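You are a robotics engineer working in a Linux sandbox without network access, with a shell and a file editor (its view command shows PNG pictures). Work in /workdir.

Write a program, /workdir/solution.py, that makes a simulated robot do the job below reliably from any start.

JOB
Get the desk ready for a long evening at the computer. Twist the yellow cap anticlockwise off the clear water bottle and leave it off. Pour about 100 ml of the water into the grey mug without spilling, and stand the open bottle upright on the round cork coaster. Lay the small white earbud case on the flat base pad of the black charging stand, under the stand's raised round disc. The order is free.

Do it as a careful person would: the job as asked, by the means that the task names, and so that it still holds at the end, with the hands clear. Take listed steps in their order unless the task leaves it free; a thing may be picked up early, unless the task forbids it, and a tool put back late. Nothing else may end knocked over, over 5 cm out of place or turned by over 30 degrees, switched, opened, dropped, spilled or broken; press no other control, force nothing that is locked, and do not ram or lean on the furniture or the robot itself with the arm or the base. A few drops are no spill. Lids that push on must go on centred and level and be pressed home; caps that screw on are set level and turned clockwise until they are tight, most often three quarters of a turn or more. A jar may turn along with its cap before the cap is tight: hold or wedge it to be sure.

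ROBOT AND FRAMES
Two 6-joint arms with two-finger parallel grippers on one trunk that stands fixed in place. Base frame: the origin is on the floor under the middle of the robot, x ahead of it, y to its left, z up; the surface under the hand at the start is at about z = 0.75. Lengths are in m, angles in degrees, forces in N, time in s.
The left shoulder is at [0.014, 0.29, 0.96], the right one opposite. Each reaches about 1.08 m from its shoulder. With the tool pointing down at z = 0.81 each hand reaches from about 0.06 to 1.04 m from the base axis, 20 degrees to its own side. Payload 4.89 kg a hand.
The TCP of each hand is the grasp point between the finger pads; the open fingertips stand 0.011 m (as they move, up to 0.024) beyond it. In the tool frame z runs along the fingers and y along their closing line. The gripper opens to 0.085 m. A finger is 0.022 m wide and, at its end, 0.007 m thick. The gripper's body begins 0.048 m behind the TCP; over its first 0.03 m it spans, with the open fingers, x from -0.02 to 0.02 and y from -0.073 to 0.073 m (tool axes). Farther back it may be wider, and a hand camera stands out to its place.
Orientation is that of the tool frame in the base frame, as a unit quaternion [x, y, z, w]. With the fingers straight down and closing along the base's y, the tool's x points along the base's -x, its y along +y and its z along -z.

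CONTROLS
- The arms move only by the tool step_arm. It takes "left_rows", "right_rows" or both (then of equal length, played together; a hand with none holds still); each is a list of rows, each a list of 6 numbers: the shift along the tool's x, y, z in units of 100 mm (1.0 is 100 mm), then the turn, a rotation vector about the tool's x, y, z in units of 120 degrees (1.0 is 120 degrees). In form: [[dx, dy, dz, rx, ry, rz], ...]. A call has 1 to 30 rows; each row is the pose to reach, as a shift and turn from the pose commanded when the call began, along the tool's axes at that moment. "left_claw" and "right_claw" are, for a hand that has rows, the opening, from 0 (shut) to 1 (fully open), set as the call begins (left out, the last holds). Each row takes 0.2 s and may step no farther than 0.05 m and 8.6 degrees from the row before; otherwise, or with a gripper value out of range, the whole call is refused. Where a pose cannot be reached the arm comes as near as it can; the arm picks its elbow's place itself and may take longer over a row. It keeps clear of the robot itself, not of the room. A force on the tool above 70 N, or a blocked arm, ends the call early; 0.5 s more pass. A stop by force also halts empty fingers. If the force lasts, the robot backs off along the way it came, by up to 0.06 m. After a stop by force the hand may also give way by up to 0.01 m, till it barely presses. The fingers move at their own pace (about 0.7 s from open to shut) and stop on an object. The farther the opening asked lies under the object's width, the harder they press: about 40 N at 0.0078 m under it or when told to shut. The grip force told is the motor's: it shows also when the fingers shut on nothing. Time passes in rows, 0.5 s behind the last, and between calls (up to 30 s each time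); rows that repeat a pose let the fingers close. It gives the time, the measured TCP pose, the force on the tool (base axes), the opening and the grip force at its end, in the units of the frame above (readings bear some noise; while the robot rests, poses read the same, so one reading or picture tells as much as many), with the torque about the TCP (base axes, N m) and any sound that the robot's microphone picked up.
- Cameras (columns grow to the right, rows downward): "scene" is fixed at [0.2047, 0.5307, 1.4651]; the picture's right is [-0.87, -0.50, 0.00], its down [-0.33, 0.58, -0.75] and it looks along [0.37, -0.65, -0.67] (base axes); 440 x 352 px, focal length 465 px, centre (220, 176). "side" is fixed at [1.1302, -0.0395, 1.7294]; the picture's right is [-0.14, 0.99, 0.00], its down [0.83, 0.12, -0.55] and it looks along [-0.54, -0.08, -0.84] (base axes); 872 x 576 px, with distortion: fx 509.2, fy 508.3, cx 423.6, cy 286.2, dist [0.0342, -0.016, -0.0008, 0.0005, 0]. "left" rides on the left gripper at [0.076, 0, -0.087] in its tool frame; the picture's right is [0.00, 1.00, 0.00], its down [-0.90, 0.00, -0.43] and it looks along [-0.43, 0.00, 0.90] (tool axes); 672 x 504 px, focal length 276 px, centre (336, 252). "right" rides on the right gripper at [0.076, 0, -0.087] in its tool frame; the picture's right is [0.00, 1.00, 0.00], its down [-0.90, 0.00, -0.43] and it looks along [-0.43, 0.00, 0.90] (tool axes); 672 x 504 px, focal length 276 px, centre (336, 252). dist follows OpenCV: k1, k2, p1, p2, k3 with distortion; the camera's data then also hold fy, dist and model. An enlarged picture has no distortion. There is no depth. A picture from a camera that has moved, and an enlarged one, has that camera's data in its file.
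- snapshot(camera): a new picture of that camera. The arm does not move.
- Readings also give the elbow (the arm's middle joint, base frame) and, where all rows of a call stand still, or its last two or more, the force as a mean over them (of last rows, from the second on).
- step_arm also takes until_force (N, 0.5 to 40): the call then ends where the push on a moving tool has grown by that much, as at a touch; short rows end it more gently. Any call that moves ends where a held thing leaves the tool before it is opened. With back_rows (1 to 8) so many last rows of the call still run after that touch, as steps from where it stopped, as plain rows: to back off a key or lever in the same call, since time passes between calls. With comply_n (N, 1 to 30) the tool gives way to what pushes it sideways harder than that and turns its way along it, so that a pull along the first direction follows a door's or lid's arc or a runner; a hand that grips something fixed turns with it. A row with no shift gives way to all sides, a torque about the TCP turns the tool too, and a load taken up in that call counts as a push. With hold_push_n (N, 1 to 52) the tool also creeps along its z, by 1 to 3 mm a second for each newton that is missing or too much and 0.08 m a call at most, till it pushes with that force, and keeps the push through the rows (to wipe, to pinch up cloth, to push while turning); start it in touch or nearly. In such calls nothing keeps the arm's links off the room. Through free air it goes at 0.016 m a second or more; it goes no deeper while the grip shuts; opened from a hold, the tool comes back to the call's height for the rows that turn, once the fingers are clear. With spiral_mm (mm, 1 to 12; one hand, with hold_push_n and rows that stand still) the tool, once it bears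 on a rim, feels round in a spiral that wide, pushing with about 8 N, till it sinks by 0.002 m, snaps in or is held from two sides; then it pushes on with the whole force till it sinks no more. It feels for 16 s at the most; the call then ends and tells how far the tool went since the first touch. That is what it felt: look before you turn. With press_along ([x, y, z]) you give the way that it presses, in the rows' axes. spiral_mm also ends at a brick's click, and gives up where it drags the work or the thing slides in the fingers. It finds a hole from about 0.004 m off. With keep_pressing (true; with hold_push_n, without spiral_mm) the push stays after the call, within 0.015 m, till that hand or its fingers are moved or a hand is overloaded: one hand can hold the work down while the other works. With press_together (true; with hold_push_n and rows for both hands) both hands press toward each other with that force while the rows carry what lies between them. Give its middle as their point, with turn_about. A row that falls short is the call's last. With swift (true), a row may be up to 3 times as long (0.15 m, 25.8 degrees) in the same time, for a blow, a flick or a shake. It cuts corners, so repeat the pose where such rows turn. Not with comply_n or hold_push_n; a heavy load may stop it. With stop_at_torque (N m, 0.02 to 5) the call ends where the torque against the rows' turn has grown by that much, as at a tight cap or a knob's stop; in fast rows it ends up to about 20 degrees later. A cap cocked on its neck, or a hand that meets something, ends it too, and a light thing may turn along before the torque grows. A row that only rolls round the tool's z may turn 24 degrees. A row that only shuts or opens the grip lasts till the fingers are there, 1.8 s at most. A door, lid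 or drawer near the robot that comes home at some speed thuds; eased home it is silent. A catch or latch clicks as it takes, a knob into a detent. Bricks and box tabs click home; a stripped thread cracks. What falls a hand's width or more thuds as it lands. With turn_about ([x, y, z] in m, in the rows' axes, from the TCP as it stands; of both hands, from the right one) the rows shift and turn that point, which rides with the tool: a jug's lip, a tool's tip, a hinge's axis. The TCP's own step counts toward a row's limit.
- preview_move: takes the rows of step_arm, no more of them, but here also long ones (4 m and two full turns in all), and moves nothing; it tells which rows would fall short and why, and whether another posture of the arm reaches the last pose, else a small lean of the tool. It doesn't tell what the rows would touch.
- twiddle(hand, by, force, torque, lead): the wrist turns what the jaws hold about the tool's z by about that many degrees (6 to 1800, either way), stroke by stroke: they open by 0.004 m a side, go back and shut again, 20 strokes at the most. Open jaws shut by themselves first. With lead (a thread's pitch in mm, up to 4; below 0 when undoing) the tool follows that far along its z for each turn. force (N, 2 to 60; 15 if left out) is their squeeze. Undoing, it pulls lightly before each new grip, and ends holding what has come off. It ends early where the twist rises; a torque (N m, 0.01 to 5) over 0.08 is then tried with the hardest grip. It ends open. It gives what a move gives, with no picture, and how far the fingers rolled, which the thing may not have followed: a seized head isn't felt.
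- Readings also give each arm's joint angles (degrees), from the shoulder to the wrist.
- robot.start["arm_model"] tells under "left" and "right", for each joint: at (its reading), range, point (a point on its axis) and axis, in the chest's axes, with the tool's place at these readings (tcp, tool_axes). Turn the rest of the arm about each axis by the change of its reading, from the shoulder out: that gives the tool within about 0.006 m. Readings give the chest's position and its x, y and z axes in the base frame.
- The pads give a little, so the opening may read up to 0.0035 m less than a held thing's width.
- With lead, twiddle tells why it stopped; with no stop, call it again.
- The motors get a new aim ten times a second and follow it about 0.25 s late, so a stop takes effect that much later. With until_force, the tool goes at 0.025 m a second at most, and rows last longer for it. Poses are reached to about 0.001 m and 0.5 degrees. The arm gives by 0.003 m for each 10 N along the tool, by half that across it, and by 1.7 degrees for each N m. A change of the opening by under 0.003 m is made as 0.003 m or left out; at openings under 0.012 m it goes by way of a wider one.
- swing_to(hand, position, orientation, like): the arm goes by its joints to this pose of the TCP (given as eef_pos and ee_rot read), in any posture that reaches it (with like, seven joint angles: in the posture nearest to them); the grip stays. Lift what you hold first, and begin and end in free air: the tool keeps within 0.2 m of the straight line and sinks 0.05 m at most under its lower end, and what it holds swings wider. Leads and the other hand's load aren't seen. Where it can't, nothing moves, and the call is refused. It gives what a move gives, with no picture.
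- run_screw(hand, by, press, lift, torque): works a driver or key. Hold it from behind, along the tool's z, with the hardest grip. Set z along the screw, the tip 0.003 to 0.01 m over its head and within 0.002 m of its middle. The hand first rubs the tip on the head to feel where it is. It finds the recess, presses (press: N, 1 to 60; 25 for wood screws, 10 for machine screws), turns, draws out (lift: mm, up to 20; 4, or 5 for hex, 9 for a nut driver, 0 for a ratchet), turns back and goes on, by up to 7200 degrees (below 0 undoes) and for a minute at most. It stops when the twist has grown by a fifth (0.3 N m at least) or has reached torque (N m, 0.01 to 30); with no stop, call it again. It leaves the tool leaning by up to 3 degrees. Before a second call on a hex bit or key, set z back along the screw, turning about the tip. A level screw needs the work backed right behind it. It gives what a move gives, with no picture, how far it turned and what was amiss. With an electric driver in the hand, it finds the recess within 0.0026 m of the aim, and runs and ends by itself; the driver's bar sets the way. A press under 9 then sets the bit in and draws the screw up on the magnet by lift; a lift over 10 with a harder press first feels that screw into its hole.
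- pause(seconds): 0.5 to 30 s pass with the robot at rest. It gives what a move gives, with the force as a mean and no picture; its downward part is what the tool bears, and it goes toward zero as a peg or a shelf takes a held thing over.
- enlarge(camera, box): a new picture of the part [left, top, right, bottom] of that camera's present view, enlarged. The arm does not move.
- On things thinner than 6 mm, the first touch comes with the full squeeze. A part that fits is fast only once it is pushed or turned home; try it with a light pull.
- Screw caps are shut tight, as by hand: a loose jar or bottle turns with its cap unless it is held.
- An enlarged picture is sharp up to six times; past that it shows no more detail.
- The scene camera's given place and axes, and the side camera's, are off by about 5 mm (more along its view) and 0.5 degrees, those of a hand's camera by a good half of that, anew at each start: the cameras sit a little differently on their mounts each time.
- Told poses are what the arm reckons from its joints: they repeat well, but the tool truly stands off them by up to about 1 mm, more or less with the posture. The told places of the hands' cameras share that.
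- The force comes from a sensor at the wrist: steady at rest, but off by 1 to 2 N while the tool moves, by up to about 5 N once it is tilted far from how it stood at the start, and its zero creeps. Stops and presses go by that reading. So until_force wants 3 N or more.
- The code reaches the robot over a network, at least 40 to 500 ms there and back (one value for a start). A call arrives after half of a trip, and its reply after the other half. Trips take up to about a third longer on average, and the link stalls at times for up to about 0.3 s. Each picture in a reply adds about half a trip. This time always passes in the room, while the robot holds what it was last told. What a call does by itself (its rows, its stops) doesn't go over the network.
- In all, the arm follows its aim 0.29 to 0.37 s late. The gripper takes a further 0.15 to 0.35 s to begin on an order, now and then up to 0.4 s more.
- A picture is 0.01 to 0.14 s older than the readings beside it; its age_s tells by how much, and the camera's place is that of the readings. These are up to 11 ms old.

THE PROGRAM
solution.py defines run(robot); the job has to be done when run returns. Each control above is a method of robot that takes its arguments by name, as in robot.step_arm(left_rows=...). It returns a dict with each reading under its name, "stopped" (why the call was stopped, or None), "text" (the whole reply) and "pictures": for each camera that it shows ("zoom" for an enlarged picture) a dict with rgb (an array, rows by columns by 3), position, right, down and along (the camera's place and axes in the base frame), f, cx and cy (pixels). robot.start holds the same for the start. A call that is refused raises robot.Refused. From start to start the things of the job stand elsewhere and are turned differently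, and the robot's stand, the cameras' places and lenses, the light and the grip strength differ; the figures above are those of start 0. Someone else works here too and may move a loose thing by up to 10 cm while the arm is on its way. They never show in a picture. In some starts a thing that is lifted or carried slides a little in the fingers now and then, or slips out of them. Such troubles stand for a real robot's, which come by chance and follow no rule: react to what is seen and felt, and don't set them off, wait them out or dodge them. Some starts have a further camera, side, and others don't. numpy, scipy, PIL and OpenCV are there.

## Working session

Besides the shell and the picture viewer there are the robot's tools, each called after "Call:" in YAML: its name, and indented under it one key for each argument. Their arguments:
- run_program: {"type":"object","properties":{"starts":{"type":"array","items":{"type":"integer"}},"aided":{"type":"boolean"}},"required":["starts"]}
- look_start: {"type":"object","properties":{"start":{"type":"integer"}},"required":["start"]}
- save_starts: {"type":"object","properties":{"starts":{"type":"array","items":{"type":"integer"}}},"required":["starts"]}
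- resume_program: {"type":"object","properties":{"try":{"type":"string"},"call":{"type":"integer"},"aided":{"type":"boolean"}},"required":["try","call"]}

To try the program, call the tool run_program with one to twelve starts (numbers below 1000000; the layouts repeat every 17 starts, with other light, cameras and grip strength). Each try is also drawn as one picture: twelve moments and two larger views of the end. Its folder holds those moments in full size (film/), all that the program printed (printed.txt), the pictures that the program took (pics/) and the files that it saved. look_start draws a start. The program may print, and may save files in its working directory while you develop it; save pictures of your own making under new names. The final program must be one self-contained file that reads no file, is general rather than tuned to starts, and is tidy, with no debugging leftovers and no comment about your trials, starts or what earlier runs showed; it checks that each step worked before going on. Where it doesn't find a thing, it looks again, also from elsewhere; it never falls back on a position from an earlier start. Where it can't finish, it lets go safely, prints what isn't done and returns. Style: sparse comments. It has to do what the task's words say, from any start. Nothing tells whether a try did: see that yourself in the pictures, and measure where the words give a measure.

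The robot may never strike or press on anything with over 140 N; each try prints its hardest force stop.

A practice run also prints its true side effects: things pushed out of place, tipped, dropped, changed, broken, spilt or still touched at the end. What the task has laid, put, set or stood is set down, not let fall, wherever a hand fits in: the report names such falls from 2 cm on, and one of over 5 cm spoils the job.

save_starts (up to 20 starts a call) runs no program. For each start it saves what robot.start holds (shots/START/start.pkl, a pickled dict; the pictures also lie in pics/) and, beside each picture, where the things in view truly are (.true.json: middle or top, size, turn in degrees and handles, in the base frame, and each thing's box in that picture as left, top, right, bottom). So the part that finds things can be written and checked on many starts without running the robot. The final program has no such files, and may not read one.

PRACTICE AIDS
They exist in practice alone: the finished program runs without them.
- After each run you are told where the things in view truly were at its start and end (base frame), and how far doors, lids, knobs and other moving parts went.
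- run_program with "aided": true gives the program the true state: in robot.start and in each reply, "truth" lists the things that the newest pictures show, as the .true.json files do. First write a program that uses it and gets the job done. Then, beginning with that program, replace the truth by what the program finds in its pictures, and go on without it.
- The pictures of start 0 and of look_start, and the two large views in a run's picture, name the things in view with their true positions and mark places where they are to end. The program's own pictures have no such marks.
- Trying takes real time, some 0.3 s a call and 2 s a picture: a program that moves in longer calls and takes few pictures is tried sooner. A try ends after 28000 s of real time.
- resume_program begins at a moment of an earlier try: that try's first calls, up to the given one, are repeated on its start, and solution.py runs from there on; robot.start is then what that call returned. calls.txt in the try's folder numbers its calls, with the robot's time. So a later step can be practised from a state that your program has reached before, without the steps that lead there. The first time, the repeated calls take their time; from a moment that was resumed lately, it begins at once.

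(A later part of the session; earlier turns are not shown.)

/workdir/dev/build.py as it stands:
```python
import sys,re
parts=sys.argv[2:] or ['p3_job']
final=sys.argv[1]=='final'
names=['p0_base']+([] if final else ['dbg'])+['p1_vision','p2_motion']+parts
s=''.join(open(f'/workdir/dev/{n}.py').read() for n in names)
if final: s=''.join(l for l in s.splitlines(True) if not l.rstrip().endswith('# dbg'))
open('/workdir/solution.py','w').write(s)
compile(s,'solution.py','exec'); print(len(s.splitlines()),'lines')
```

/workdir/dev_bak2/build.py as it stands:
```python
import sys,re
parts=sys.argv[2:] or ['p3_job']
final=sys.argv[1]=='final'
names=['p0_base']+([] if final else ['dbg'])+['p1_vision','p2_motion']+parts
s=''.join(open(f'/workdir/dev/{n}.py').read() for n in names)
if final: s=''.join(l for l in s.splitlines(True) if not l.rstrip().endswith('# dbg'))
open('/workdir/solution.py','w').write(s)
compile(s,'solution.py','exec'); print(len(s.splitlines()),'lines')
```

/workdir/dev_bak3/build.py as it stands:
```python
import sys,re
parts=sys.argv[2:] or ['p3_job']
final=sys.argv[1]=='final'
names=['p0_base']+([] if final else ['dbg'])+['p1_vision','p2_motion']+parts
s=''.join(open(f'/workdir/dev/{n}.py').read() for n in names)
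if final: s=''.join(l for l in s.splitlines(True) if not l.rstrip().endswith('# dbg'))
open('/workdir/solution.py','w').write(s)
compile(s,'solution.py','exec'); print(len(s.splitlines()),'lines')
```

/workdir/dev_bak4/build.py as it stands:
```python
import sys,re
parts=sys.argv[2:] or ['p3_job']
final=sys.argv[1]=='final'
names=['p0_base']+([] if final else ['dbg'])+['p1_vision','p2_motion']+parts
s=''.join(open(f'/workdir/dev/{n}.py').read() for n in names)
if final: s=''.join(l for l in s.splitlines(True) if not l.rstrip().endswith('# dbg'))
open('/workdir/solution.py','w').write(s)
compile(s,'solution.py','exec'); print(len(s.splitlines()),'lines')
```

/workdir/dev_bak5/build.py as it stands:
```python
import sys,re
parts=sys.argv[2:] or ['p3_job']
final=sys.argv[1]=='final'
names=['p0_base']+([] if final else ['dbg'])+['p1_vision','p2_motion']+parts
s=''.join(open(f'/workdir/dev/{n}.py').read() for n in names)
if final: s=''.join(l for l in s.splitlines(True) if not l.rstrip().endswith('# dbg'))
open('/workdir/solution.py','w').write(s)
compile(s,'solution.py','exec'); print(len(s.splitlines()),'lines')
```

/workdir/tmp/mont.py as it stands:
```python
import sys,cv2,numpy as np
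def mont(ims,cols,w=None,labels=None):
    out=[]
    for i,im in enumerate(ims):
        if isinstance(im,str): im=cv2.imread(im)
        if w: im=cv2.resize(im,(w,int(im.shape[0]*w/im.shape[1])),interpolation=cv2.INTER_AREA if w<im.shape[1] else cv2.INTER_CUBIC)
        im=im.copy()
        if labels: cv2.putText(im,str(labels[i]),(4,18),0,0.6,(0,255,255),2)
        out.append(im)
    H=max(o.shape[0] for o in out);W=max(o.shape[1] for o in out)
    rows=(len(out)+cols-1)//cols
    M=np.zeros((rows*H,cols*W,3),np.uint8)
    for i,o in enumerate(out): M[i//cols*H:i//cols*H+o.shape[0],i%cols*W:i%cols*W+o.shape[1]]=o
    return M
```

Call:
run_program:
  starts: [102,103,104,105,106,107,108,109,110,111,112,113]

```text
start 102: the program ran to its end; ended at 274 s after 133 calls; force stops 0; side effects: none; picture: runs/024_start102/film.png
truly, at the start (base frame, m): water bottle middle [0.492, -0.046, 0.856], turned -132.0 degrees; mug middle [0.587, -0.364, 0.797], turned 90.0 degrees; coaster top [0.504, 0.116, 0.756], turned 124.0 degrees; earbud case middle [0.627, -0.252, 0.758], turned -160.0 degrees; charging stand base pad top [0.947, -0.074, 0.767], turned -79.0 degrees; lid middle [0.492, -0.046, 0.96], turned -132.0 degrees; coaster middle [0.504, 0.116, 0.753], turned 124.0 degrees
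truly, at the end (base frame, m): water bottle middle [0.504, 0.116, 0.862], turned -127.0 degrees; mug middle [0.587, -0.364, 0.797], turned 90.0 degrees; coaster top [0.504, 0.116, 0.756], turned 124.0 degrees; earbud case middle [0.947, -0.076, 0.775], turned -79.0 degrees; charging stand base pad top [0.947, -0.074, 0.767], turned -79.0 degrees
truly, parts that move: system key slides from 0 (shut) to 4 (open) mm: -0 at the start, -0 to -0 on the way, -0 at the end; alt key slides from 0 (shut) to 4 (open) mm: -0 at the start, -0 to -0 on the way, -0 at the end; control key slides from 0 (shut) to 4 (open) mm: -0 at the start, -0 to -0 on the way, -0 at the end; shift key slides from 0 (shut) to 4 (open) mm: -0 at the start, -0 to -0 on the way, -0 at the end; letter z key slides from 0 (shut) to 4 (open) mm: -0 at the start, -0 to -0 on the way, -0 at the end; letter x key slides from 0 (shut) to 4 (open) mm: -0 at the start, -0 to -0 on the way, -0 at the end; earbud case lid turns from 0 (shut) to 105 (open) degrees: -0 at the start, -0 to -0 on the way, 0 at the end; letter c key slides from 0 (shut) to 4 (open) mm: -0 at the start, -0 to -0 on the way, -0 at the end
The mug holds about 101 ml.

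start 103: the program ran to its end; ended at 363 s after 153 calls; force stops 0; side effects: none; picture: runs/024_start103/film.png
truly, at the start (base frame, m): water bottle middle [0.634, -0.092, 0.856], turned -153.0 degrees; mug middle [0.612, -0.293, 0.797], turned 54.0 degrees; coaster top [0.611, 0.133, 0.756], turned -152.0 degrees; earbud case middle [0.608, -0.451, 0.758], turned 18.0 degrees; charging stand base pad top [0.997, -0.074, 0.767], turned -79.0 degrees; lid middle [0.634, -0.092, 0.96], turned -153.0 degrees; coaster middle [0.611, 0.133, 0.753], turned -152.0 degrees; blue phone middle [0.772, 0.105, 0.754], turned 11.0 degrees; buckle watch strap middle [0.773, -0.032, 0.752], turned to 0.9 degrees (shut -20.0, open 75.0)
truly, at the end (base frame, m): water bottle middle [0.611, 0.132, 0.862], turned -144.0 degrees; mug middle [0.612, -0.293, 0.797], turned 54.0 degrees; coaster top [0.611, 0.133, 0.756], turned -152.0 degrees; earbud case middle [1.001, -0.074, 0.775], turned 101.0 degrees; charging stand base pad top [0.997, -0.074, 0.767], turned -79.0 degrees
truly, parts that move: buckle watch strap turns from -20 (shut) to 75 (open) degrees: 0.9 at the start, 0.9 to 0.9 on the way, 0.9 at the end; earbud case lid turns from 0 (shut) to 105 (open) degrees: -0 at the start, -0 to 0.2 on the way, 0.1 at the end; system key slides from 0 (shut) to 4 (open) mm: -0 at the start, -0 to -0 on the way, -0 at the end; alt key slides from 0 (shut) to 4 (open) mm: -0 at the start, -0 to -0 on the way, -0 at the end; control key slides from 0 (shut) to 4 (open) mm: -0 at the start, -0 to -0 on the way, -0 at the end; letter z key slides from 0 (shut) to 4 (open) mm: -0 at the start, -0 to -0 on the way, -0 at the end; shift key slides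 from 0 (shut) to 4 (open) mm: -0 at the start, -0 to -0 on the way, -0 at the end; letter x key slides from 0 (shut) to 4 (open) mm: -0 at the start, -0 to -0 on the way, -0 at the end
The mug holds about 108 ml.

start 104: the program ran to its end; ended at 291 s after 130 calls; force stops 0; side effects: none; picture: runs/024_start104/film.png
truly, at the start (base frame, m): water bottle middle [0.52, 0.12, 0.856], turned 42.0 degrees; mug middle [0.633, -0.21, 0.797], turned -53.0 degrees; coaster top [0.549, 0.378, 0.756], turned 168.0 degrees; earbud case middle [0.597, -0.05, 0.758], turned -33.0 degrees; charging stand base pad top [0.997, 0.026, 0.767], turned -79.0 degrees; lid middle [0.52, 0.12, 0.96], turned 42.0 degrees; yellow pencil middle [0.792, 0.498, 0.828], turned -86.0 degrees; blue pencil middle [0.779, 0.498, 0.819], turned -86.0 degrees; desk lamp middle [0.696, 0.592, 0.955], turned 85.0 degrees; pen pot middle [0.778, 0.485, 0.799], turned -90.0 degrees; coaster middle [0.549, 0.378, 0.753], turned 168.0 degrees; blue phone middle [0.772, 0.205, 0.754], turned 11.0 degrees; desk lamp plug middle [0.785, 0.676, 0.9], turned -11.0 degrees; desk lamp switch middle [0.636, 0.64, 0.772], slid to -0.0 (shut 0.0, open 0.002)
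truly, at the end (base frame, m): water bottle middle [0.548, 0.376, 0.862], turned 82.0 degrees; mug middle [0.633, -0.21, 0.797], turned -53.0 degrees; coaster top [0.549, 0.378, 0.756], turned 168.0 degrees; earbud case middle [1.001, 0.025, 0.775], turned -80.0 degrees; charging stand base pad top [0.997, 0.026, 0.767], turned -79.0 degrees
truly, parts that move: desk lamp switch slides from 0 (shut) to 2 (open) mm: -0 at the start, -0 to -0 on the way, -0 at the end; space bar slides from 0 (shut) to 4 (open) mm: -0 at the start, -0 to -0 on the way, -0 at the end; second alt key slides from 0 (shut) to 4 (open) mm: -0 at the start, -0 to -0 on the way, -0 at the end; letter n key slides from 0 (shut) to 4 (open) mm: -0 at the start, -0 to -0 on the way, -0 at the end; letter b key slides from 0 (shut) to 4 (open) mm: -0 at the start, -0 to -0 on the way, -0 at the end; letter m key slides from 0 (shut) to 4 (open) mm: -0 at the start, -0 to -0 on the way, -0 at the end; letter v key slides from 0 (shut) to 4 (open) mm: -0 at the start, -0 to -0 on the way, -0 at the end; alt key slides from 0 (shut) to 4 (open) mm: -0 at the start, -0 to -0 on the way, -0 at the end
The mug holds about 98 ml.

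start 105: the program ran to its end; ended at 355 s after 150 calls; force stops 0; side effects: none; picture: runs/024_start105/film.png
truly, at the start (base frame, m): water bottle middle [0.47, 0.054, 0.856], turned 143.0 degrees; mug middle [0.57, -0.126, 0.797], turned -38.0 degrees; coaster top [0.494, 0.166, 0.756], turned 87.0 degrees; earbud case middle [0.795, -0.076, 0.758], turned 112.0 degrees; charging stand base pad top [0.947, -0.024, 0.767], turned -79.0 degrees; lid middle [0.47, 0.054, 0.96], turned 143.0 degrees; coaster middle [0.494, 0.166, 0.753], turned 87.0 degrees; pen middle [0.683, -0.1, 0.755], turned -88.0 degrees; blue phone middle [0.722, 0.155, 0.754], turned 11.0 degrees
truly, at the end (base frame, m): water bottle middle [0.496, 0.166, 0.862], turned 151.0 degrees; mug middle [0.57, -0.126, 0.797], turned -38.0 degrees; coaster top [0.494, 0.166, 0.756], turned 87.0 degrees; earbud case middle [0.948, -0.024, 0.775], turned 101.0 degrees; charging stand base pad top [0.947, -0.024, 0.767], turned -79.0 degrees
truly, parts that move: alt key slides from 0 (shut) to 4 (open) mm: -0 at the start, -0 to -0 on the way, -0 at the end; space bar slides from 0 (shut) to 4 (open) mm: -0 at the start, -0 to -0 on the way, -0 at the end; system key slides from 0 (shut) to 4 (open) mm: -0 at the start, -0 to -0 on the way, -0 at the end; monitor turns from -4 (shut) to 20 (open) degrees: -0 at the start, -0 to -0 on the way, -0 at the end; letter c key slides from 0 (shut) to 4 (open) mm: -0 at the start, -0 to -0 on the way, -0 at the end; letter x key slides from 0 (shut) to 4 (open) mm: -0 at the start, -0 to -0 on the way, -0 at the end; letter v key slides from 0 (shut) to 4 (open) mm: -0 at the start, -0 to -0 on the way, -0 at the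 end; letter z key slides from 0 (shut) to 4 (open) mm: -0 at the start, -0 to -0 on the way, -0 at the end
The mug holds about 104 ml.

start 106: the program ran to its end; ended at 302 s after 130 calls; force stops 0; side effects: none; picture: runs/024_start106/film.png
truly, at the start (base frame, m): water bottle middle [0.573, -0.065, 0.856], turned 118.0 degrees; mug middle [0.514, -0.392, 0.797], turned -71.0 degrees; coaster top [0.543, 0.189, 0.756], turned -83.0 degrees; earbud case middle [0.683, -0.288, 0.758], turned -176.0 degrees; charging stand base pad top [0.947, -0.074, 0.767], turned -79.0 degrees; lid middle [0.573, -0.065, 0.96], turned 118.0 degrees; earbud case lid middle [0.683, -0.288, 0.771], turned to -0.0 degrees (shut 0.0, open 105.0); red usb stick middle [0.715, -0.376, 0.754], turned 45.0 degrees; paint brush middle [0.717, -0.515, 0.758], turned -99.0 degrees; function key middle [0.8, -0.412, 0.776], slid to -0.0 (shut 0.0, open 0.004); second alt key middle [0.801, -0.388, 0.776], slid to -0.0 (shut 0.0, open 0.004); menu key middle [0.799, -0.436, 0.776], slid to -0.0 (shut 0.0, open 0.004); second control key middle [0.798, -0.459, 0.776], slid to -0.0 (shut 0.0, open 0.004); space bar middle [0.804, -0.317, 0.776], slid to -0.0 (shut 0.0, open 0.004); slash key middle [0.819, -0.41, 0.776], slid to -0.0 (shut 0.0, open 0.004); full-stop key middle [0.82, -0.391, 0.776], slid to -0.0 (shut 0.0, open 0.004)
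truly, at the end (base frame, m): water bottle middle [0.544, 0.189, 0.862], turned 139.0 degrees; mug middle [0.514, -0.392, 0.797], turned -71.0 degrees; coaster top [0.543, 0.189, 0.756], turned -83.0 degrees; earbud case middle [0.949, -0.072, 0.775], turned -79.0 degrees; charging stand base pad top [0.947, -0.074, 0.767], turned -79.0 degrees; computer plug middle [0.823, 0.559, 1.36], turned -11.0 degrees; air conditioner plug middle [0.916, 0.542, 1.36], turned -11.0 degrees
truly, parts that move: earbud case lid turns from 0 (shut) to 105 (open) degrees: -0 at the start, -0 to -0 on the way, -0 at the end; function key slides from 0 (shut) to 4 (open) mm: -0 at the start, -0 to -0 on the way, -0 at the end; second alt key slides from 0 (shut) to 4 (open) mm: -0 at the start, -0 to -0 on the way, -0 at the end; menu key slides from 0 (shut) to 4 (open) mm: -0 at the start, -0 to -0 on the way, -0 at the end; second control key slides from 0 (shut) to 4 (open) mm: -0 at the start, -0 to -0 on the way, -0 at the end; space bar slides from 0 (shut) to 4 (open) mm: -0 at the start, -0 to -0 on the way, -0 at the end; slash key slides from 0 (shut) to 4 (open) mm: -0 at the start, -0 to -0 on the way, -0 at the end; full-stop key slides from 0 (shut) to 4 (open) mm: -0 at the start, -0 to -0 on the way, -0 at the end
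The mug holds about 98 ml.

start 107: the program ran to its end; ended at 312 s after 153 calls; force stops 0; side effects: none; picture: runs/024_start107/film.png
truly, at the start (base frame, m): water bottle middle [0.617, -0.069, 0.856], turned -75.0 degrees; mug middle [0.469, -0.073, 0.797], turned 91.0 degrees; coaster top [0.521, 0.285, 0.756], turned 75.0 degrees; earbud case middle [0.802, -0.079, 0.758], turned 150.0 degrees; charging stand base pad top [0.947, -0.074, 0.767], turned -79.0 degrees; lid middle [0.617, -0.069, 0.96], turned -75.0 degrees; desk lamp middle [0.646, 0.492, 0.955], turned 85.0 degrees; pen middle [0.683, -0.15, 0.755], turned -88.0 degrees; yellow pencil middle [0.742, 0.398, 0.828], turned -86.0 degrees; blue pencil middle [0.729, 0.399, 0.819], turned -86.0 degrees; coaster middle [0.521, 0.285, 0.753], turned 75.0 degrees; long watch strap middle [0.727, -0.15, 0.752], turned to 0.8 degrees (shut -20.0, open 75.0); pen pot middle [0.728, 0.385, 0.799], turned -90.0 degrees; red usb stick middle [0.715, -0.376, 0.754], turned 45.0 degrees; smart watch middle [0.725, -0.085, 0.755], turned 2.0 degrees; alt key middle [0.807, -0.245, 0.776], slid to -0.0 (shut 0.0, open 0.004)
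truly, at the end (base frame, m): water bottle middle [0.521, 0.286, 0.862], turned -6.0 degrees; mug middle [0.469, -0.073, 0.797], turned 91.0 degrees; coaster top [0.521, 0.285, 0.756], turned 75.0 degrees; earbud case middle [0.949, -0.073, 0.775], turned 101.0 degrees; charging stand base pad top [0.947, -0.074, 0.767], turned -79.0 degrees; computer plug middle [0.823, 0.559, 1.36], turned -11.0 degrees; air conditioner plug middle [0.916, 0.542, 1.36], turned -11.0 degrees
truly, parts that move: long watch strap turns from -20 (shut) to 75 (open) degrees: 0.8 at the start, 0.8 to 0.8 on the way, 0.8 at the end; alt key slides from 0 (shut) to 4 (open) mm: -0 at the start, -0 to -0 on the way, -0 at the end; system key slides from 0 (shut) to 4 (open) mm: -0 at the start, -0 to -0 on the way, -0 at the end; control key slides from 0 (shut) to 4 (open) mm: -0 at the start, -0 to -0 on the way, -0 at the end; shift key slides from 0 (shut) to 4 (open) mm: -0 at the start, -0 to -0 on the way, -0 at the end; letter z key slides from 0 (shut) to 4 (open) mm: -0 at the start, -0 to -0 on the way, -0 at the end; letter x key slides from 0 (shut) to 4 (open) mm: -0 at the start, -0 to -0 on the way, -0 at the end; phone charging disc turns from 0 (shut) to 73 (open) degrees: -0 at the start, -0 to -0 on the way, -0 at the end
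The mug holds about 99 ml.

start 108: the program ran to its end; ended at 273 s after 131 calls; force stops 0; side effects: none; picture: runs/024_start108/film.png
truly, at the start (base frame, m): water bottle middle [0.589, 0.065, 0.856], turned 127.0 degrees; mug middle [0.525, -0.376, 0.797], turned -83.0 degrees; coaster top [0.587, 0.314, 0.756], turned -167.0 degrees; earbud case middle [0.625, -0.135, 0.758], turned 46.0 degrees; charging stand base pad top [0.997, -0.024, 0.767], turned -79.0 degrees; lid middle [0.589, 0.065, 0.96], turned 127.0 degrees; earbud case lid middle [0.625, -0.135, 0.771], turned to -0.0 degrees (shut 0.0, open 105.0); coaster middle [0.587, 0.314, 0.753], turned -167.0 degrees
truly, at the end (base frame, m): water bottle middle [0.588, 0.312, 0.862], turned 152.0 degrees; mug middle [0.525, -0.376, 0.797], turned -83.0 degrees; coaster top [0.587, 0.314, 0.756], turned -167.0 degrees; earbud case middle [0.999, -0.025, 0.775], turned 101.0 degrees; charging stand base pad top [0.997, -0.024, 0.767], turned -79.0 degrees; computer plug middle [0.873, 0.609, 1.36], turned -11.0 degrees
truly, parts that move: earbud case lid turns from 0 (shut) to 105 (open) degrees: -0 at the start, -0 to -0 on the way, -0 at the end; alt key slides from 0 (shut) to 4 (open) mm: -0 at the start, -0 to -0 on the way, -0 at the end; space bar slides from 0 (shut) to 4 (open) mm: -0 at the start, -0 to -0 on the way, -0 at the end; system key slides from 0 (shut) to 4 (open) mm: -0 at the start, -0 to -0 on the way, -0 at the end; letter c key slides from 0 (shut) to 4 (open) mm: -0 at the start, -0 to -0 on the way, -0 at the end; letter x key slides from 0 (shut) to 4 (open) mm: -0 at the start, -0 to -0 on the way, -0 at the end; letter v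 key slides from 0 (shut) to 4 (open) mm: -0 at the start, -0 to -0 on the way, -0 at the end; control key slides from 0 (shut) to 4 (open) mm: -0 at the start, -0 to -0 on the way, -0 at the end
The mug holds about 105 ml.

start 109: the program ran to its end; ended at 257 s after 129 calls; force stops 0; side effects: none; picture: runs/024_start109/film.png
truly, at the start (base frame, m): water bottle middle [0.487, 0.171, 0.856], turned 1.0 degrees; mug middle [0.509, 0.033, 0.797], turned 116.0 degrees; coaster top [0.593, 0.262, 0.756], turned -87.0 degrees; earbud case middle [0.525, -0.1, 0.758], turned -11.0 degrees; charging stand base pad top [0.947, -0.024, 0.767], turned -79.0 degrees; lid middle [0.487, 0.171, 0.96], turned 1.0 degrees; earbud case lid middle [0.525, -0.1, 0.771], turned to -0.0 degrees (shut 0.0, open 105.0); coaster middle [0.593, 0.262, 0.753], turned -87.0 degrees; pen middle [0.683, -0.1, 0.755], turned -88.0 degrees; desk lamp middle [0.646, 0.542, 0.955], turned 85.0 degrees; yellow pencil middle [0.742, 0.448, 0.828], turned -86.0 degrees; blue pencil middle [0.729, 0.449, 0.819], turned -86.0 degrees; long watch strap middle [0.727, -0.1, 0.752], turned to 0.8 degrees (shut -20.0, open 75.0); smart watch middle [0.725, -0.035, 0.755], turned 2.0 degrees; pen pot middle [0.728, 0.435, 0.799], turned -90.0 degrees; control key middle [0.809, -0.148, 0.776], slid to -0.0 (shut 0.0, open 0.004)
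truly, at the end (base frame, m): water bottle middle [0.594, 0.261, 0.862], turned -20.0 degrees; mug middle [0.509, 0.033, 0.797], turned 116.0 degrees; coaster top [0.593, 0.262, 0.756], turned -87.0 degrees; earbud case middle [0.949, -0.024, 0.775], turned -78.0 degrees; charging stand base pad top [0.947, -0.024, 0.767], turned -79.0 degrees
truly, parts that move: earbud case lid turns from 0 (shut) to 105 (open) degrees: -0 at the start, -0 to -0 on the way, -0 at the end; long watch strap turns from -20 (shut) to 75 (open) degrees: 0.8 at the start, 0.8 to 0.8 on the way, 0.8 at the end; control key slides from 0 (shut) to 4 (open) mm: -0 at the start, -0 to -0 on the way, -0 at the end; system key slides from 0 (shut) to 4 (open) mm: -0 at the start, -0 to -0 on the way, -0 at the end; alt key slides from 0 (shut) to 4 (open) mm: -0 at the start, -0 to -0 on the way, -0 at the end; buckle watch strap turns from -20 (shut) to 75 (open) degrees: 0.9 at the start, 0.9 to 0.9 on the way, 0.9 at the end; shift key slides from 0 (shut) to 4 (open) mm: -0 at the start, -0 to -0 on the way, -0 at the end; space bar slides from 0 (shut) to 4 (open) mm: -0 at the start, -0 to -0 on the way, -0 at the end
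The mug holds about 104 ml.

start 110: the program ran to its end; ended at 365 s after 160 calls; force stops 0; side effects: none; picture: runs/024_start110/film.png
truly, at the start (base frame, m): water bottle middle [0.522, -0.025, 0.856], turned 143.0 degrees; mug middle [0.547, -0.197, 0.797], turned -173.0 degrees; coaster top [0.554, 0.263, 0.756], turned 167.0 degrees; earbud case middle [0.67, -0.385, 0.758], turned 3.0 degrees; charging stand base pad top [0.997, -0.024, 0.767], turned -79.0 degrees; lid middle [0.522, -0.025, 0.96], turned 143.0 degrees; coaster middle [0.554, 0.263, 0.753], turned 167.0 degrees; blue phone middle [0.772, 0.155, 0.754], turned 11.0 degrees; yellow pencil middle [0.792, 0.448, 0.828], turned -86.0 degrees; blue pencil middle [0.779, 0.448, 0.819], turned -86.0 degrees; desk lamp middle [0.696, 0.542, 0.955], turned 85.0 degrees; earbud case lid middle [0.67, -0.385, 0.771], turned to -0.0 degrees (shut 0.0, open 105.0); pen pot middle [0.778, 0.435, 0.799], turned -90.0 degrees; pen middle [0.733, -0.1, 0.755], turned -88.0 degrees; buckle watch strap middle [0.773, 0.018, 0.752], turned to 0.9 degrees (shut -20.0, open 75.0); red usb stick middle [0.765, -0.326, 0.754], turned 45.0 degrees
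truly, at the end (base frame, m): water bottle middle [0.556, 0.263, 0.862], turned 168.0 degrees; mug middle [0.547, -0.197, 0.797], turned -173.0 degrees; coaster top [0.554, 0.263, 0.756], turned 167.0 degrees; earbud case middle [0.999, -0.023, 0.775], turned -78.0 degrees; charging stand base pad top [0.997, -0.024, 0.767], turned -79.0 degrees
truly, parts that move: earbud case lid turns from 0 (shut) to 105 (open) degrees: -0 at the start, -0 to -0 on the way, -0 at the end; buckle watch strap turns from -20 (shut) to 75 (open) degrees: 0.9 at the start, 0.9 to 0.9 on the way, 0.9 at the end; long watch strap turns from -20 (shut) to 75 (open) degrees: 0.8 at the start, 0.8 to 0.8 on the way, 0.8 at the end; alt key slides from 0 (shut) to 4 (open) mm: -0 at the start, -0 to -0 on the way, -0 at the end; space bar slides from 0 (shut) to 4 (open) mm: -0 at the start, -0 to -0 on the way, -0 at the end; system key slides from 0 (shut) to 4 (open) mm: -0 at the start, -0 to -0 on the way, -0 at the end; letter c key slides from 0 (shut) to 4 (open) mm: -0 at the start, -0 to -0 on the way, -0 at the end; letter x key slides from 0 (shut) to 4 (open) mm: -0 at the start, -0 to -0 on the way, -0 at the end
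The mug holds about 101 ml.

start 111: the program ran to its end; ended at 270 s after 137 calls; force stops 0; side effects: none; picture: runs/024_start111/film.png
truly, at the start (base frame, m): water bottle middle [0.584, -0.065, 0.856], turned 50.0 degrees; mug middle [0.533, -0.165, 0.797], turned -177.0 degrees; coaster top [0.508, 0.133, 0.756], turned 52.0 degrees; earbud case middle [0.535, -0.285, 0.758], turned 151.0 degrees; charging stand base pad top [0.947, -0.074, 0.767], turned -79.0 degrees; lid middle [0.584, -0.065, 0.96], turned 50.0 degrees; paint brush middle [0.717, -0.515, 0.758], turned -99.0 degrees; second control key middle [0.798, -0.459, 0.776], slid to -0.0 (shut 0.0, open 0.004); coaster middle [0.508, 0.133, 0.753], turned 52.0 degrees; menu key middle [0.799, -0.436, 0.776], slid to -0.0 (shut 0.0, open 0.004); function key middle [0.8, -0.412, 0.776], slid to -0.0 (shut 0.0, open 0.004); red usb stick middle [0.715, -0.376, 0.754], turned 45.0 degrees; second alt key middle [0.801, -0.388, 0.776], slid to -0.0 (shut 0.0, open 0.004); second shift key middle [0.817, -0.446, 0.776], slid to -0.0 (shut 0.0, open 0.004); slash key middle [0.819, -0.41, 0.776], slid to -0.0 (shut 0.0, open 0.004); primary mouse button middle [0.879, -0.547, 0.821], slid to -0.0 (shut 0.0, open 0.001)
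truly, at the end (base frame, m): water bottle middle [0.508, 0.132, 0.862], turned 88.0 degrees; mug middle [0.533, -0.165, 0.797], turned -177.0 degrees; coaster top [0.508, 0.133, 0.756], turned 52.0 degrees; earbud case middle [0.95, -0.075, 0.775], turned 101.0 degrees; charging stand base pad top [0.947, -0.074, 0.767], turned -79.0 degrees
truly, parts that move: second control key slides from 0 (shut) to 4 (open) mm: -0 at the start, -0 to -0 on the way, -0 at the end; menu key slides from 0 (shut) to 4 (open) mm: -0 at the start, -0 to -0 on the way, -0 at the end; function key slides from 0 (shut) to 4 (open) mm: -0 at the start, -0 to -0 on the way, -0 at the end; second alt key slides from 0 (shut) to 4 (open) mm: -0 at the start, -0 to -0 on the way, -0 at the end; second shift key slides from 0 (shut) to 4 (open) mm: -0 at the start, -0 to -0 on the way, -0 at the end; slash key slides from 0 (shut) to 4 (open) mm: -0 at the start, -0 to -0 on the way, -0 at the end; primary mouse button slides from 0 (shut) to 1 (open) mm: -0 at the start, -0 to -0 on the way, -0 at the end; full-stop key slides from 0 (shut) to 4 (open) mm: -0 at the start, -0 to -0 on the way, -0 at the end
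The mug holds about 101 ml.

start 112: the program ran to its end; ended at 263 s after 130 calls; force stops 0; side effects: none; picture: runs/024_start112/film.png
truly, at the start (base frame, m): water bottle middle [0.62, 0.202, 0.856], turned -34.0 degrees; mug middle [0.59, -0.459, 0.797], turned -10.0 degrees; coaster top [0.536, 0.055, 0.756], turned -99.0 degrees; earbud case middle [0.582, -0.249, 0.758], turned -97.0 degrees; charging stand base pad top [0.997, -0.074, 0.767], turned -79.0 degrees; lid middle [0.62, 0.202, 0.96], turned -35.0 degrees; coaster middle [0.536, 0.055, 0.753], turned -99.0 degrees; earbud case lid middle [0.582, -0.249, 0.771], turned to -0.0 degrees (shut 0.0, open 105.0); desk lamp middle [0.696, 0.492, 0.955], turned 85.0 degrees
truly, at the end (base frame, m): water bottle middle [0.537, 0.055, 0.862], turned -40.0 degrees; mug middle [0.59, -0.459, 0.797], turned -10.0 degrees; coaster top [0.536, 0.055, 0.756], turned -99.0 degrees; earbud case middle [1.0, -0.072, 0.775], turned -78.0 degrees; charging stand base pad top [0.997, -0.074, 0.767], turned -79.0 degrees; computer plug middle [0.873, 0.56, 1.36], turned -11.0 degrees
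truly, parts that move: earbud case lid turns from 0 (shut) to 105 (open) degrees: -0 at the start, -0 to -0 on the way, 0 at the end; system key slides from 0 (shut) to 4 (open) mm: -0 at the start, -0 to -0 on the way, -0 at the end; alt key slides from 0 (shut) to 4 (open) mm: -0 at the start, -0 to -0 on the way, -0 at the end; control key slides from 0 (shut) to 4 (open) mm: -0 at the start, -0 to -0 on the way, -0 at the end; letter z key slides from 0 (shut) to 4 (open) mm: -0 at the start, -0 to -0 on the way, -0 at the end; shift key slides from 0 (shut) to 4 (open) mm: -0 at the start, -0 to -0 on the way, -0 at the end; letter x key slides from 0 (shut) to 4 (open) mm: -0 at the start, -0 to -0 on the way, -0 at the end; long watch strap turns from -20 (shut) to 75 (open) degrees: 0.8 at the start, 0.8 to 0.8 on the way, 0.8 at the end
The mug holds about 92 ml.

start 113: the program ran to its end; ended at 399 s after 196 calls; force stops 0; side effects: none; picture: runs/024_start113/film.png
truly, at the start (base frame, m): water bottle middle [0.535, -0.03, 0.856], turned 30.0 degrees; mug middle [0.48, -0.313, 0.797], turned 85.0 degrees; coaster top [0.493, 0.411, 0.756], turned -133.0 degrees; earbud case middle [0.717, -0.188, 0.758], turned -53.0 degrees; charging stand base pad top [0.947, 0.026, 0.767], turned -79.0 degrees; lid middle [0.535, -0.03, 0.96], turned 30.0 degrees
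truly, at the end (base frame, m): water bottle middle [0.494, 0.41, 0.862], turned 105.0 degrees; mug middle [0.48, -0.313, 0.797], turned 85.0 degrees; coaster top [0.494, 0.411, 0.756], turned -133.0 degrees; earbud case middle [0.951, 0.025, 0.775], turned -79.0 degrees; charging stand base pad top [0.947, 0.026, 0.767], turned -79.0 degrees
truly, parts that move: monitor turns from -4 (shut) to 20 (open) degrees: -0 at the start, -0 to -0 on the way, -0 at the end; earbud case lid turns from 0 (shut) to 105 (open) degrees: -0 at the start, -0 to -0 on the way, -0 at the end; space bar slides from 0 (shut) to 4 (open) mm: -0 at the start, -0 to -0 on the way, -0 at the end; letter b key slides from 0 (shut) to 4 (open) mm: -0 at the start, -0 to -0 on the way, -0 at the end; letter n key slides from 0 (shut) to 4 (open) mm: -0 at the start, -0 to -0 on the way, -0 at the end; letter v key slides from 0 (shut) to 4 (open) mm: -0 at the start, -0 to -0 on the way, -0 at the end; letter m key slides from 0 (shut) to 4 (open) mm: -0 at the start, -0 to -0 on the way, -0 at the end; second alt key slides from 0 (shut) to 4 (open) mm: -0 at the start, -0 to -0 on the way, -0 at the end
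The mug holds about 107 ml.
```

```bash
cd /workdir && ls runs/024_start113 runs/024_start113/film | head -40; cat runs/024_start113/truth.json | head -c 600; echo; cut -c1-110 runs/024_start113/calls.txt | awk '{printf "%s; ", $0}' | head -c 2500
```

```text
runs/024_start113:
calls.txt
film
film.png
pics
printed.txt
solution.py

runs/024_start113/film:
00_0s.png
01_18s.png
02_44s.png
03_60s.png
04_104s.png
05_123s.png
06_164s.png
07_194s.png
08_233s.png
09_277s.png
10_346s.png
11_399s.png

1 1.3 s step_arm; 2 3.6 s step_arm; 3 5.3 s step_arm; 4 5.4 s snapshot; 5 7.7 s step_arm; 6 7.8 s snapshot; 7 11.9 s step_arm; 8 11.9 s snapshot; 9 15.7 s step_arm; 10 15.7 s snapshot; 11 18.1 s step_arm; 12 18.1 s snapshot; 13 24.9 s step_arm; 14 24.9 s enlarge; 15 28.5 s step_arm; 16 28.5 s enlarge; 17 32.5 s step_arm; 18 32.5 s enlarge; 19 35.1 s step_arm; 20 35.2 s enlarge; 21 38.1 s step_arm; 22 43.6 s step_arm; 23 45.3 s swing_to; 24 46.2 s step_arm; 25 49.0 s step_arm; 26 51.9 s step_arm; 27 51.9 s enlarge; 28 54.5 s step_arm; 29 54.5 s enlarge; 30 57.5 s step_arm; 31 57.5 s enlarge; 32 59.7 s step_arm; 33 60.6 s step_arm; 34 61.9 s step_arm; 35 62.0 s enlarge; 36 63.5 s step_arm; 37 66.2 s step_arm; 38 69.2 s step_arm; 39 94.4 s twiddle; 40 95.3 s step_arm; 41 97.2 s step_arm; 42 103.8 s step_arm; 43 108.6 s step_arm; 44 109.7 s step_arm; 45 110.8 s step_arm; 46 112.1 s step_arm; 47 114.2 s step_arm; 48 115.7 s step_arm; 49 118.5 s step_arm; 50 118.5 s enlarge; 51 121.1 s step_arm; 52 121.1 s enlarge; 53 123.1 s step_arm; 54 125.6 s step_arm; 55 133.2 s step_arm; 56 138.6 s step_arm; 57 138.6 s enlarge; 58 143.0 s step_arm; 59 143.0 s enlarge; 60 143.1 s enlarge; 61 144.3 s step_arm; 62 147.8 s step_arm; 63 147.8 s enlarge; 64 153.2 s step_arm; 65 155.0 s pause; 66 156.1 s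 step_arm; 67 157.0 s step_arm; 68 158.9 s step_arm; 69 159.0 s enlarge; 70 160.9 s step_arm; 71 163.6 s step_arm; 72 168.9 s step_arm; 73 169.0 s enlarge; 74 173.3 s step_arm; 75 173.4 s enlarge; 76 173.5 s enlarge; 77 175.4 s step_arm; 78 179.0 s pause; 79 179.0 s enlarge; 80 179.1 s enlarge; 81 180.5 s step_arm; 82 184.1 s pause; 83 184.1 s enlarge; 84 184.2 s enlarge; 85 185.6 s step_arm; 86 189.1 s pause; 87 189.2 s enlarge; 88 189.3 s enlarge; 89 190.7 s step_arm; 90 194.2 s pause; 91 194.2 s enlarge; 92 194.3 s enlarge; 93 195.5 s step_arm; 94 199.1 s pause; 95 199.1 s enlarge; 96 199.2 s enlarge; 97 200.4 s step_arm; 98 203.9 s pause; 99 204.0 s enlarge; 100 208.5 s step_arm; 101 208.6 s enlarge; 102 213.9 s step_arm; 103 220.7 s step_arm; 104 224.4 s step_arm; 105 228.7 s step_arm; 106 228.8 s enlarge; 107 233.1 s step_arm; 108 238.6 s step_arm; 109 239.8 s step_arm; 110 241.9 s step_arm; 111 243.8 s step_arm; 112 246.4 s step_arm; 113 248.7 s step_arm; 114 252.7 s step_arm; 115 252.7 s enlarge; 116 254.7 s step_arm; 117 254.7 s enlarge; 118 258.3 s step_arm; 119 258.3 s enlarge; 120 262.1 s step_arm; 121 262.2 s enlarge; 122 266.4 s step_arm; 123 267.4 s step_arm; 124 26cat: runs/024_start113/truth.json: No such file or directory
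```

View /workdir/runs/024_start113/film.png

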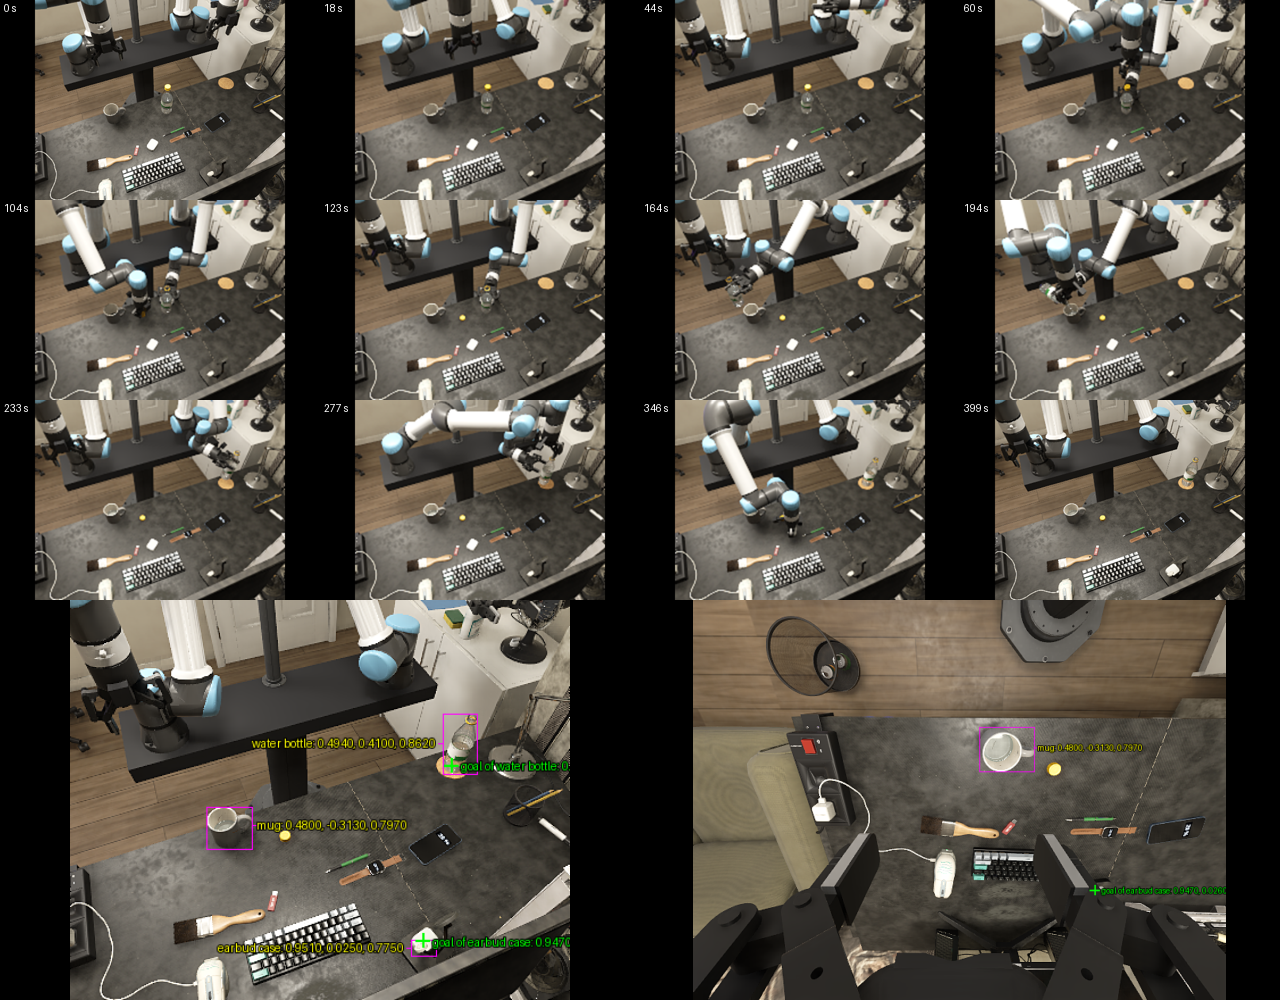

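```bash
cd /workdir && ls runs/024_start113/pics/*.png | xargs -n1 basename | tr '\n' ' '; cat tmp/m.py; cut -c1-110 runs/024_start113/calls.txt | sed -n 122,196p | awk '{printf "%s %s %s; ", $1,$2,substr($4,1,2)}'
```

```text
000_left.png 000_right.png 000_scene.png 000_side.png 005_right.png 007_right.png 010_right.png 012_right.png 015_right.png 018_zoom.png 020_zoom.png 023_zoom.png 025_zoom.png 035_zoom.png 038_zoom.png 040_zoom.png 045_zoom.png 065_zoom.png 067_zoom.png 074_zoom.png 077_zoom.png 078_zoom.png 081_zoom.png 088_zoom.png 093_zoom.png 096_zoom.png 097_zoom.png 100_zoom.png 101_zoom.png 105_zoom.png 106_zoom.png 109_zoom.png 110_zoom.png 114_zoom.png 115_zoom.png 118_zoom.png 119_zoom.png 122_zoom.png 125_zoom.png 131_zoom.png 142_zoom.png 144_zoom.png 146_zoom.png 149_zoom.png 154_zoom.png 157_zoom.png 159_zoom.png 166_zoom.png 176_zoom.png 178_zoom.png 180_zoom.png 182_zoom.png 185_zoom.png 188_zoom.png 190_zoom.png 202_zoom.png 205_zoom.png 207_zoom.png 213_zoom.png 224_zoom.png 226_zoom.png 228_zoom.png import sys;sys.path.insert(0,'/workdir/tmp')
from mont import *
import os
out,cols,w=sys.argv[1],int(sys.argv[2]),int(sys.argv[3])
fs=sys.argv[4:]
cv2.imwrite(out,mont(fs,cols,w,[os.path.basename(f)[:-4] for f in fs]))
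122 266.4 st; 123 267.4 st; 124 269.9 st; 125 274.4 st; 126 274.4 en; 127 277.0 st; 128 277.1 en; 129 280.0 st; 130 280.1 en; 131 282.5 st; 132 287.0 st; 133 288.9 st; 134 290.2 st; 135 294.6 st; 136 294.6 en; 137 299.0 st; 138 304.6 st; 139 305.7 st; 140 307.2 st; 141 309.1 st; 142 311.6 st; 143 314.1 st; 144 318.1 st; 145 318.1 en; 146 320.1 st; 147 320.1 en; 148 323.9 st; 149 323.9 en; 150 326.7 st; 151 326.7 en; 152 328.3 st; 153 328.4 en; 154 329.9 st; 155 331.8 st; 156 331.8 en; 157 333.6 st; 158 333.6 en; 159 335.9 st; 160 338.1 st; 161 339.4 st; 162 341.1 st; 163 344.7 st; 164 345.9 st; 165 347.0 st; 166 348.3 st; 167 350.2 st; 168 352.4 st; 169 352.4 en; 170 354.0 st; 171 357.3 st; 172 357.4 en; 173 359.1 st; 174 359.2 en; 175 361.5 st; 176 363.7 st; 177 365.0 st; 178 368.6 st; 179 368.7 en; 180 373.3 st; 181 375.2 st; 182 376.5 st; 183 377.6 st; 184 378.9 st; 185 380.2 st; 186 382.7 st; 187 384.6 st; 188 387.1 st; 189 387.2 en; 190 390.4 st; 191 390.4 en; 192 392.4 st; 193 392.4 en; 194 394.0 pa; 195 398.1 st; 196 399.4 st; 
```

```bash
cd /workdir/runs/024_start113/pics && python3 /workdir/tmp/m.py /workdir/tmp/a.png 5 380 074_zoom.png 077_zoom.png 078_zoom.png 081_zoom.png 088_zoom.png 096_zoom.png 097_zoom.png 119_zoom.png 125_zoom.png 131_zoom.png 142_zoom.png 144_zoom.png 146_zoom.png 149_zoom.png 154_zoom.png 159_zoom.png 166_zoom.png 176_zoom.png 178_zoom.png 228_zoom.png
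```

```text
(no output)
```

View /workdir/tmp/a.png

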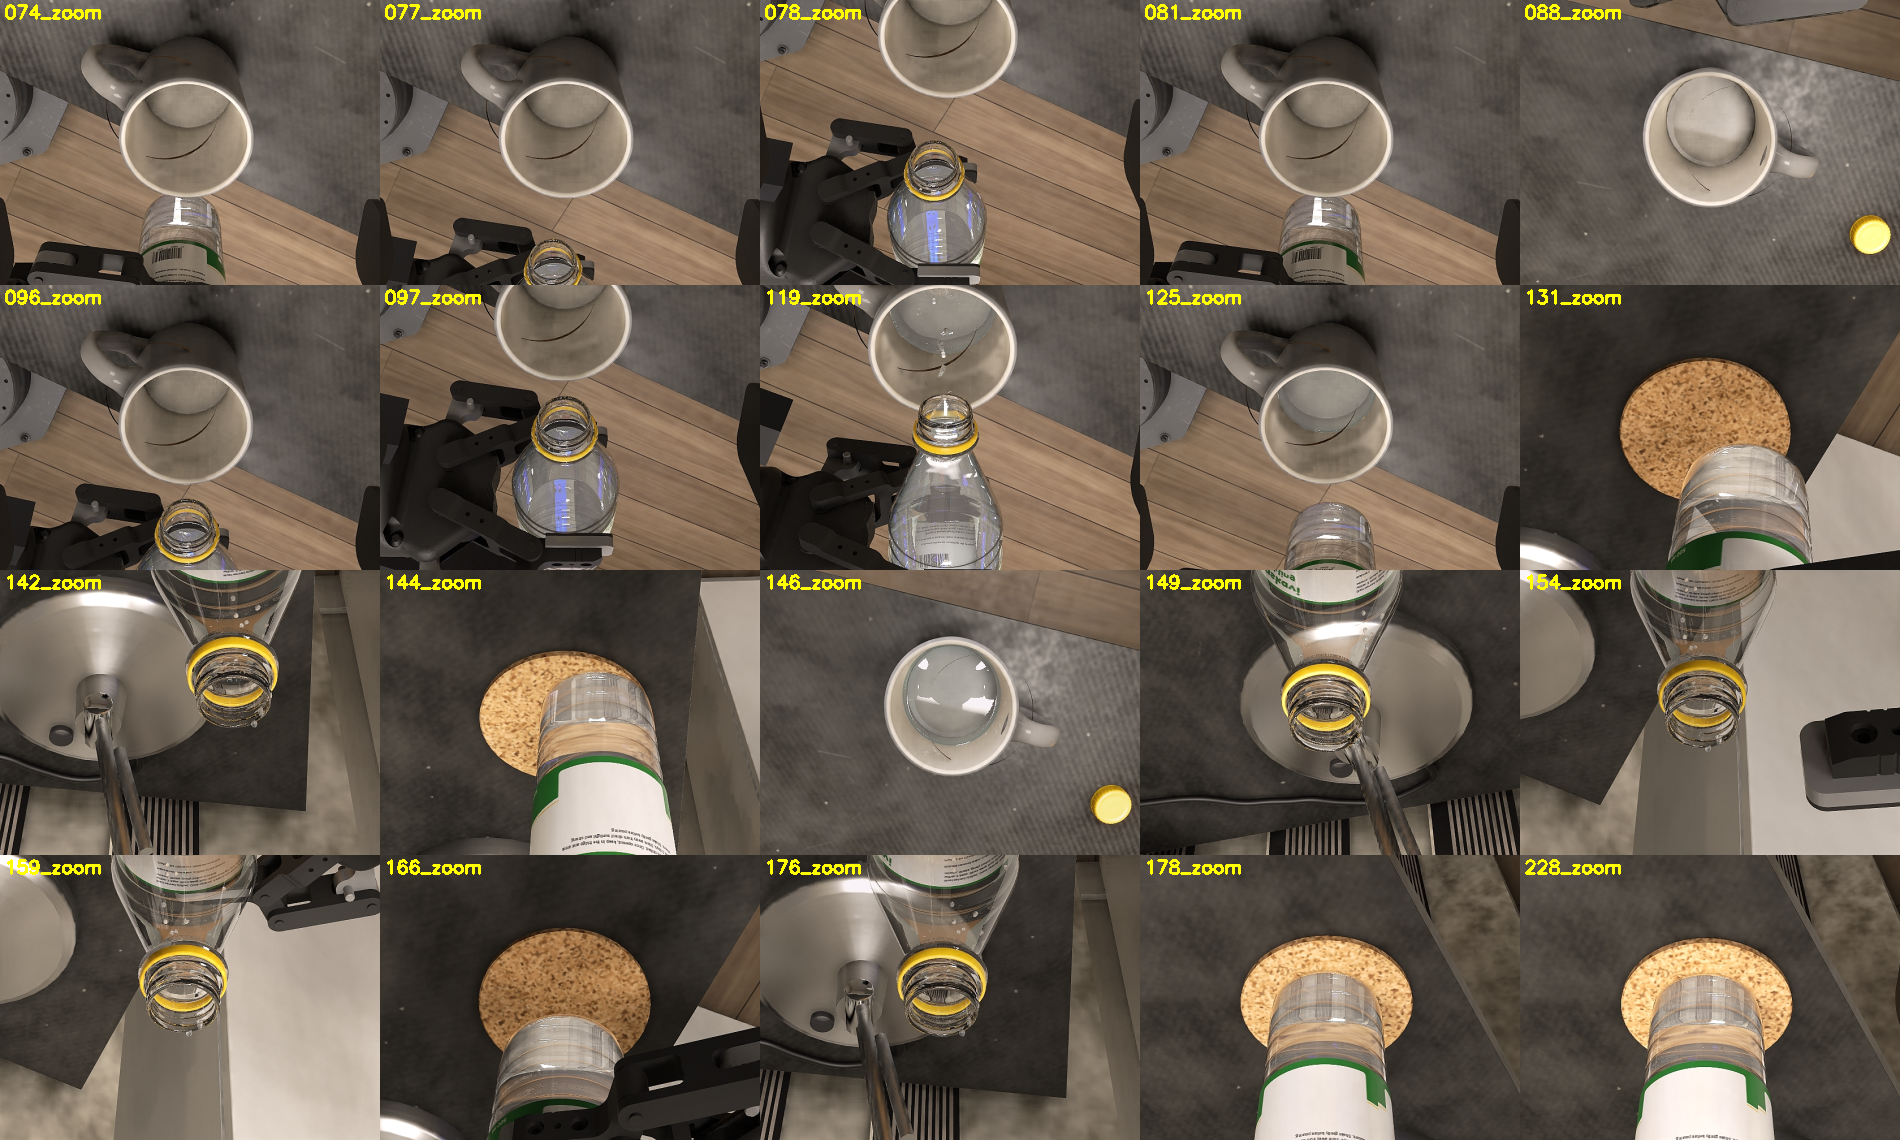

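```bash
cd /workdir && cp solution.py tmp/final_024.py && python3 dev/build.py dev
```

```text
1530 lines
```

Call:
run_program:
  starts: [113]

```text
start 113: the program ran to its end; ended at 302 s after 150 calls; force stops 0; side effects: none; picture: runs/025_start113/film.png
truly, at the start (base frame, m): water bottle middle [0.535, -0.03, 0.856], turned 30.0 degrees; mug middle [0.48, -0.313, 0.797], turned 85.0 degrees; coaster top [0.493, 0.411, 0.756], turned -133.0 degrees; earbud case middle [0.717, -0.188, 0.758], turned -53.0 degrees; charging stand base pad top [0.947, 0.026, 0.767], turned -79.0 degrees; lid middle [0.535, -0.03, 0.96], turned 30.0 degrees
truly, at the end (base frame, m): water bottle middle [0.495, 0.411, 0.862], turned 102.0 degrees; mug middle [0.48, -0.313, 0.797], turned 85.0 degrees; coaster top [0.493, 0.411, 0.756], turned -133.0 degrees; earbud case middle [0.951, 0.026, 0.775], turned -79.0 degrees; charging stand base pad top [0.947, 0.026, 0.767], turned -79.0 degrees
truly, parts that move: earbud case lid turns from 0 (shut) to 105 (open) degrees: -0 at the start, -0 to -0 on the way, -0 at the end; monitor turns from -4 (shut) to 20 (open) degrees: -0 at the start, -0 to -0 on the way, -0 at the end; space bar slides from 0 (shut) to 4 (open) mm: -0 at the start, -0 to -0 on the way, -0 at the end; letter b key slides from 0 (shut) to 4 (open) mm: -0 at the start, -0 to -0 on the way, -0 at the end; letter n key slides from 0 (shut) to 4 (open) mm: -0 at the start, -0 to -0 on the way, -0 at the end; letter v key slides from 0 (shut) to 4 (open) mm: -0 at the start, -0 to -0 on the way, -0 at the end; letter m key slides from 0 (shut) to 4 (open) mm: -0 at the start, -0 to -0 on the way, -0 at the end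; second alt key slides from 0 (shut) to 4 (open) mm: -0 at the start, -0 to -0 on the way, -0 at the end
The mug holds about 103 ml.
```

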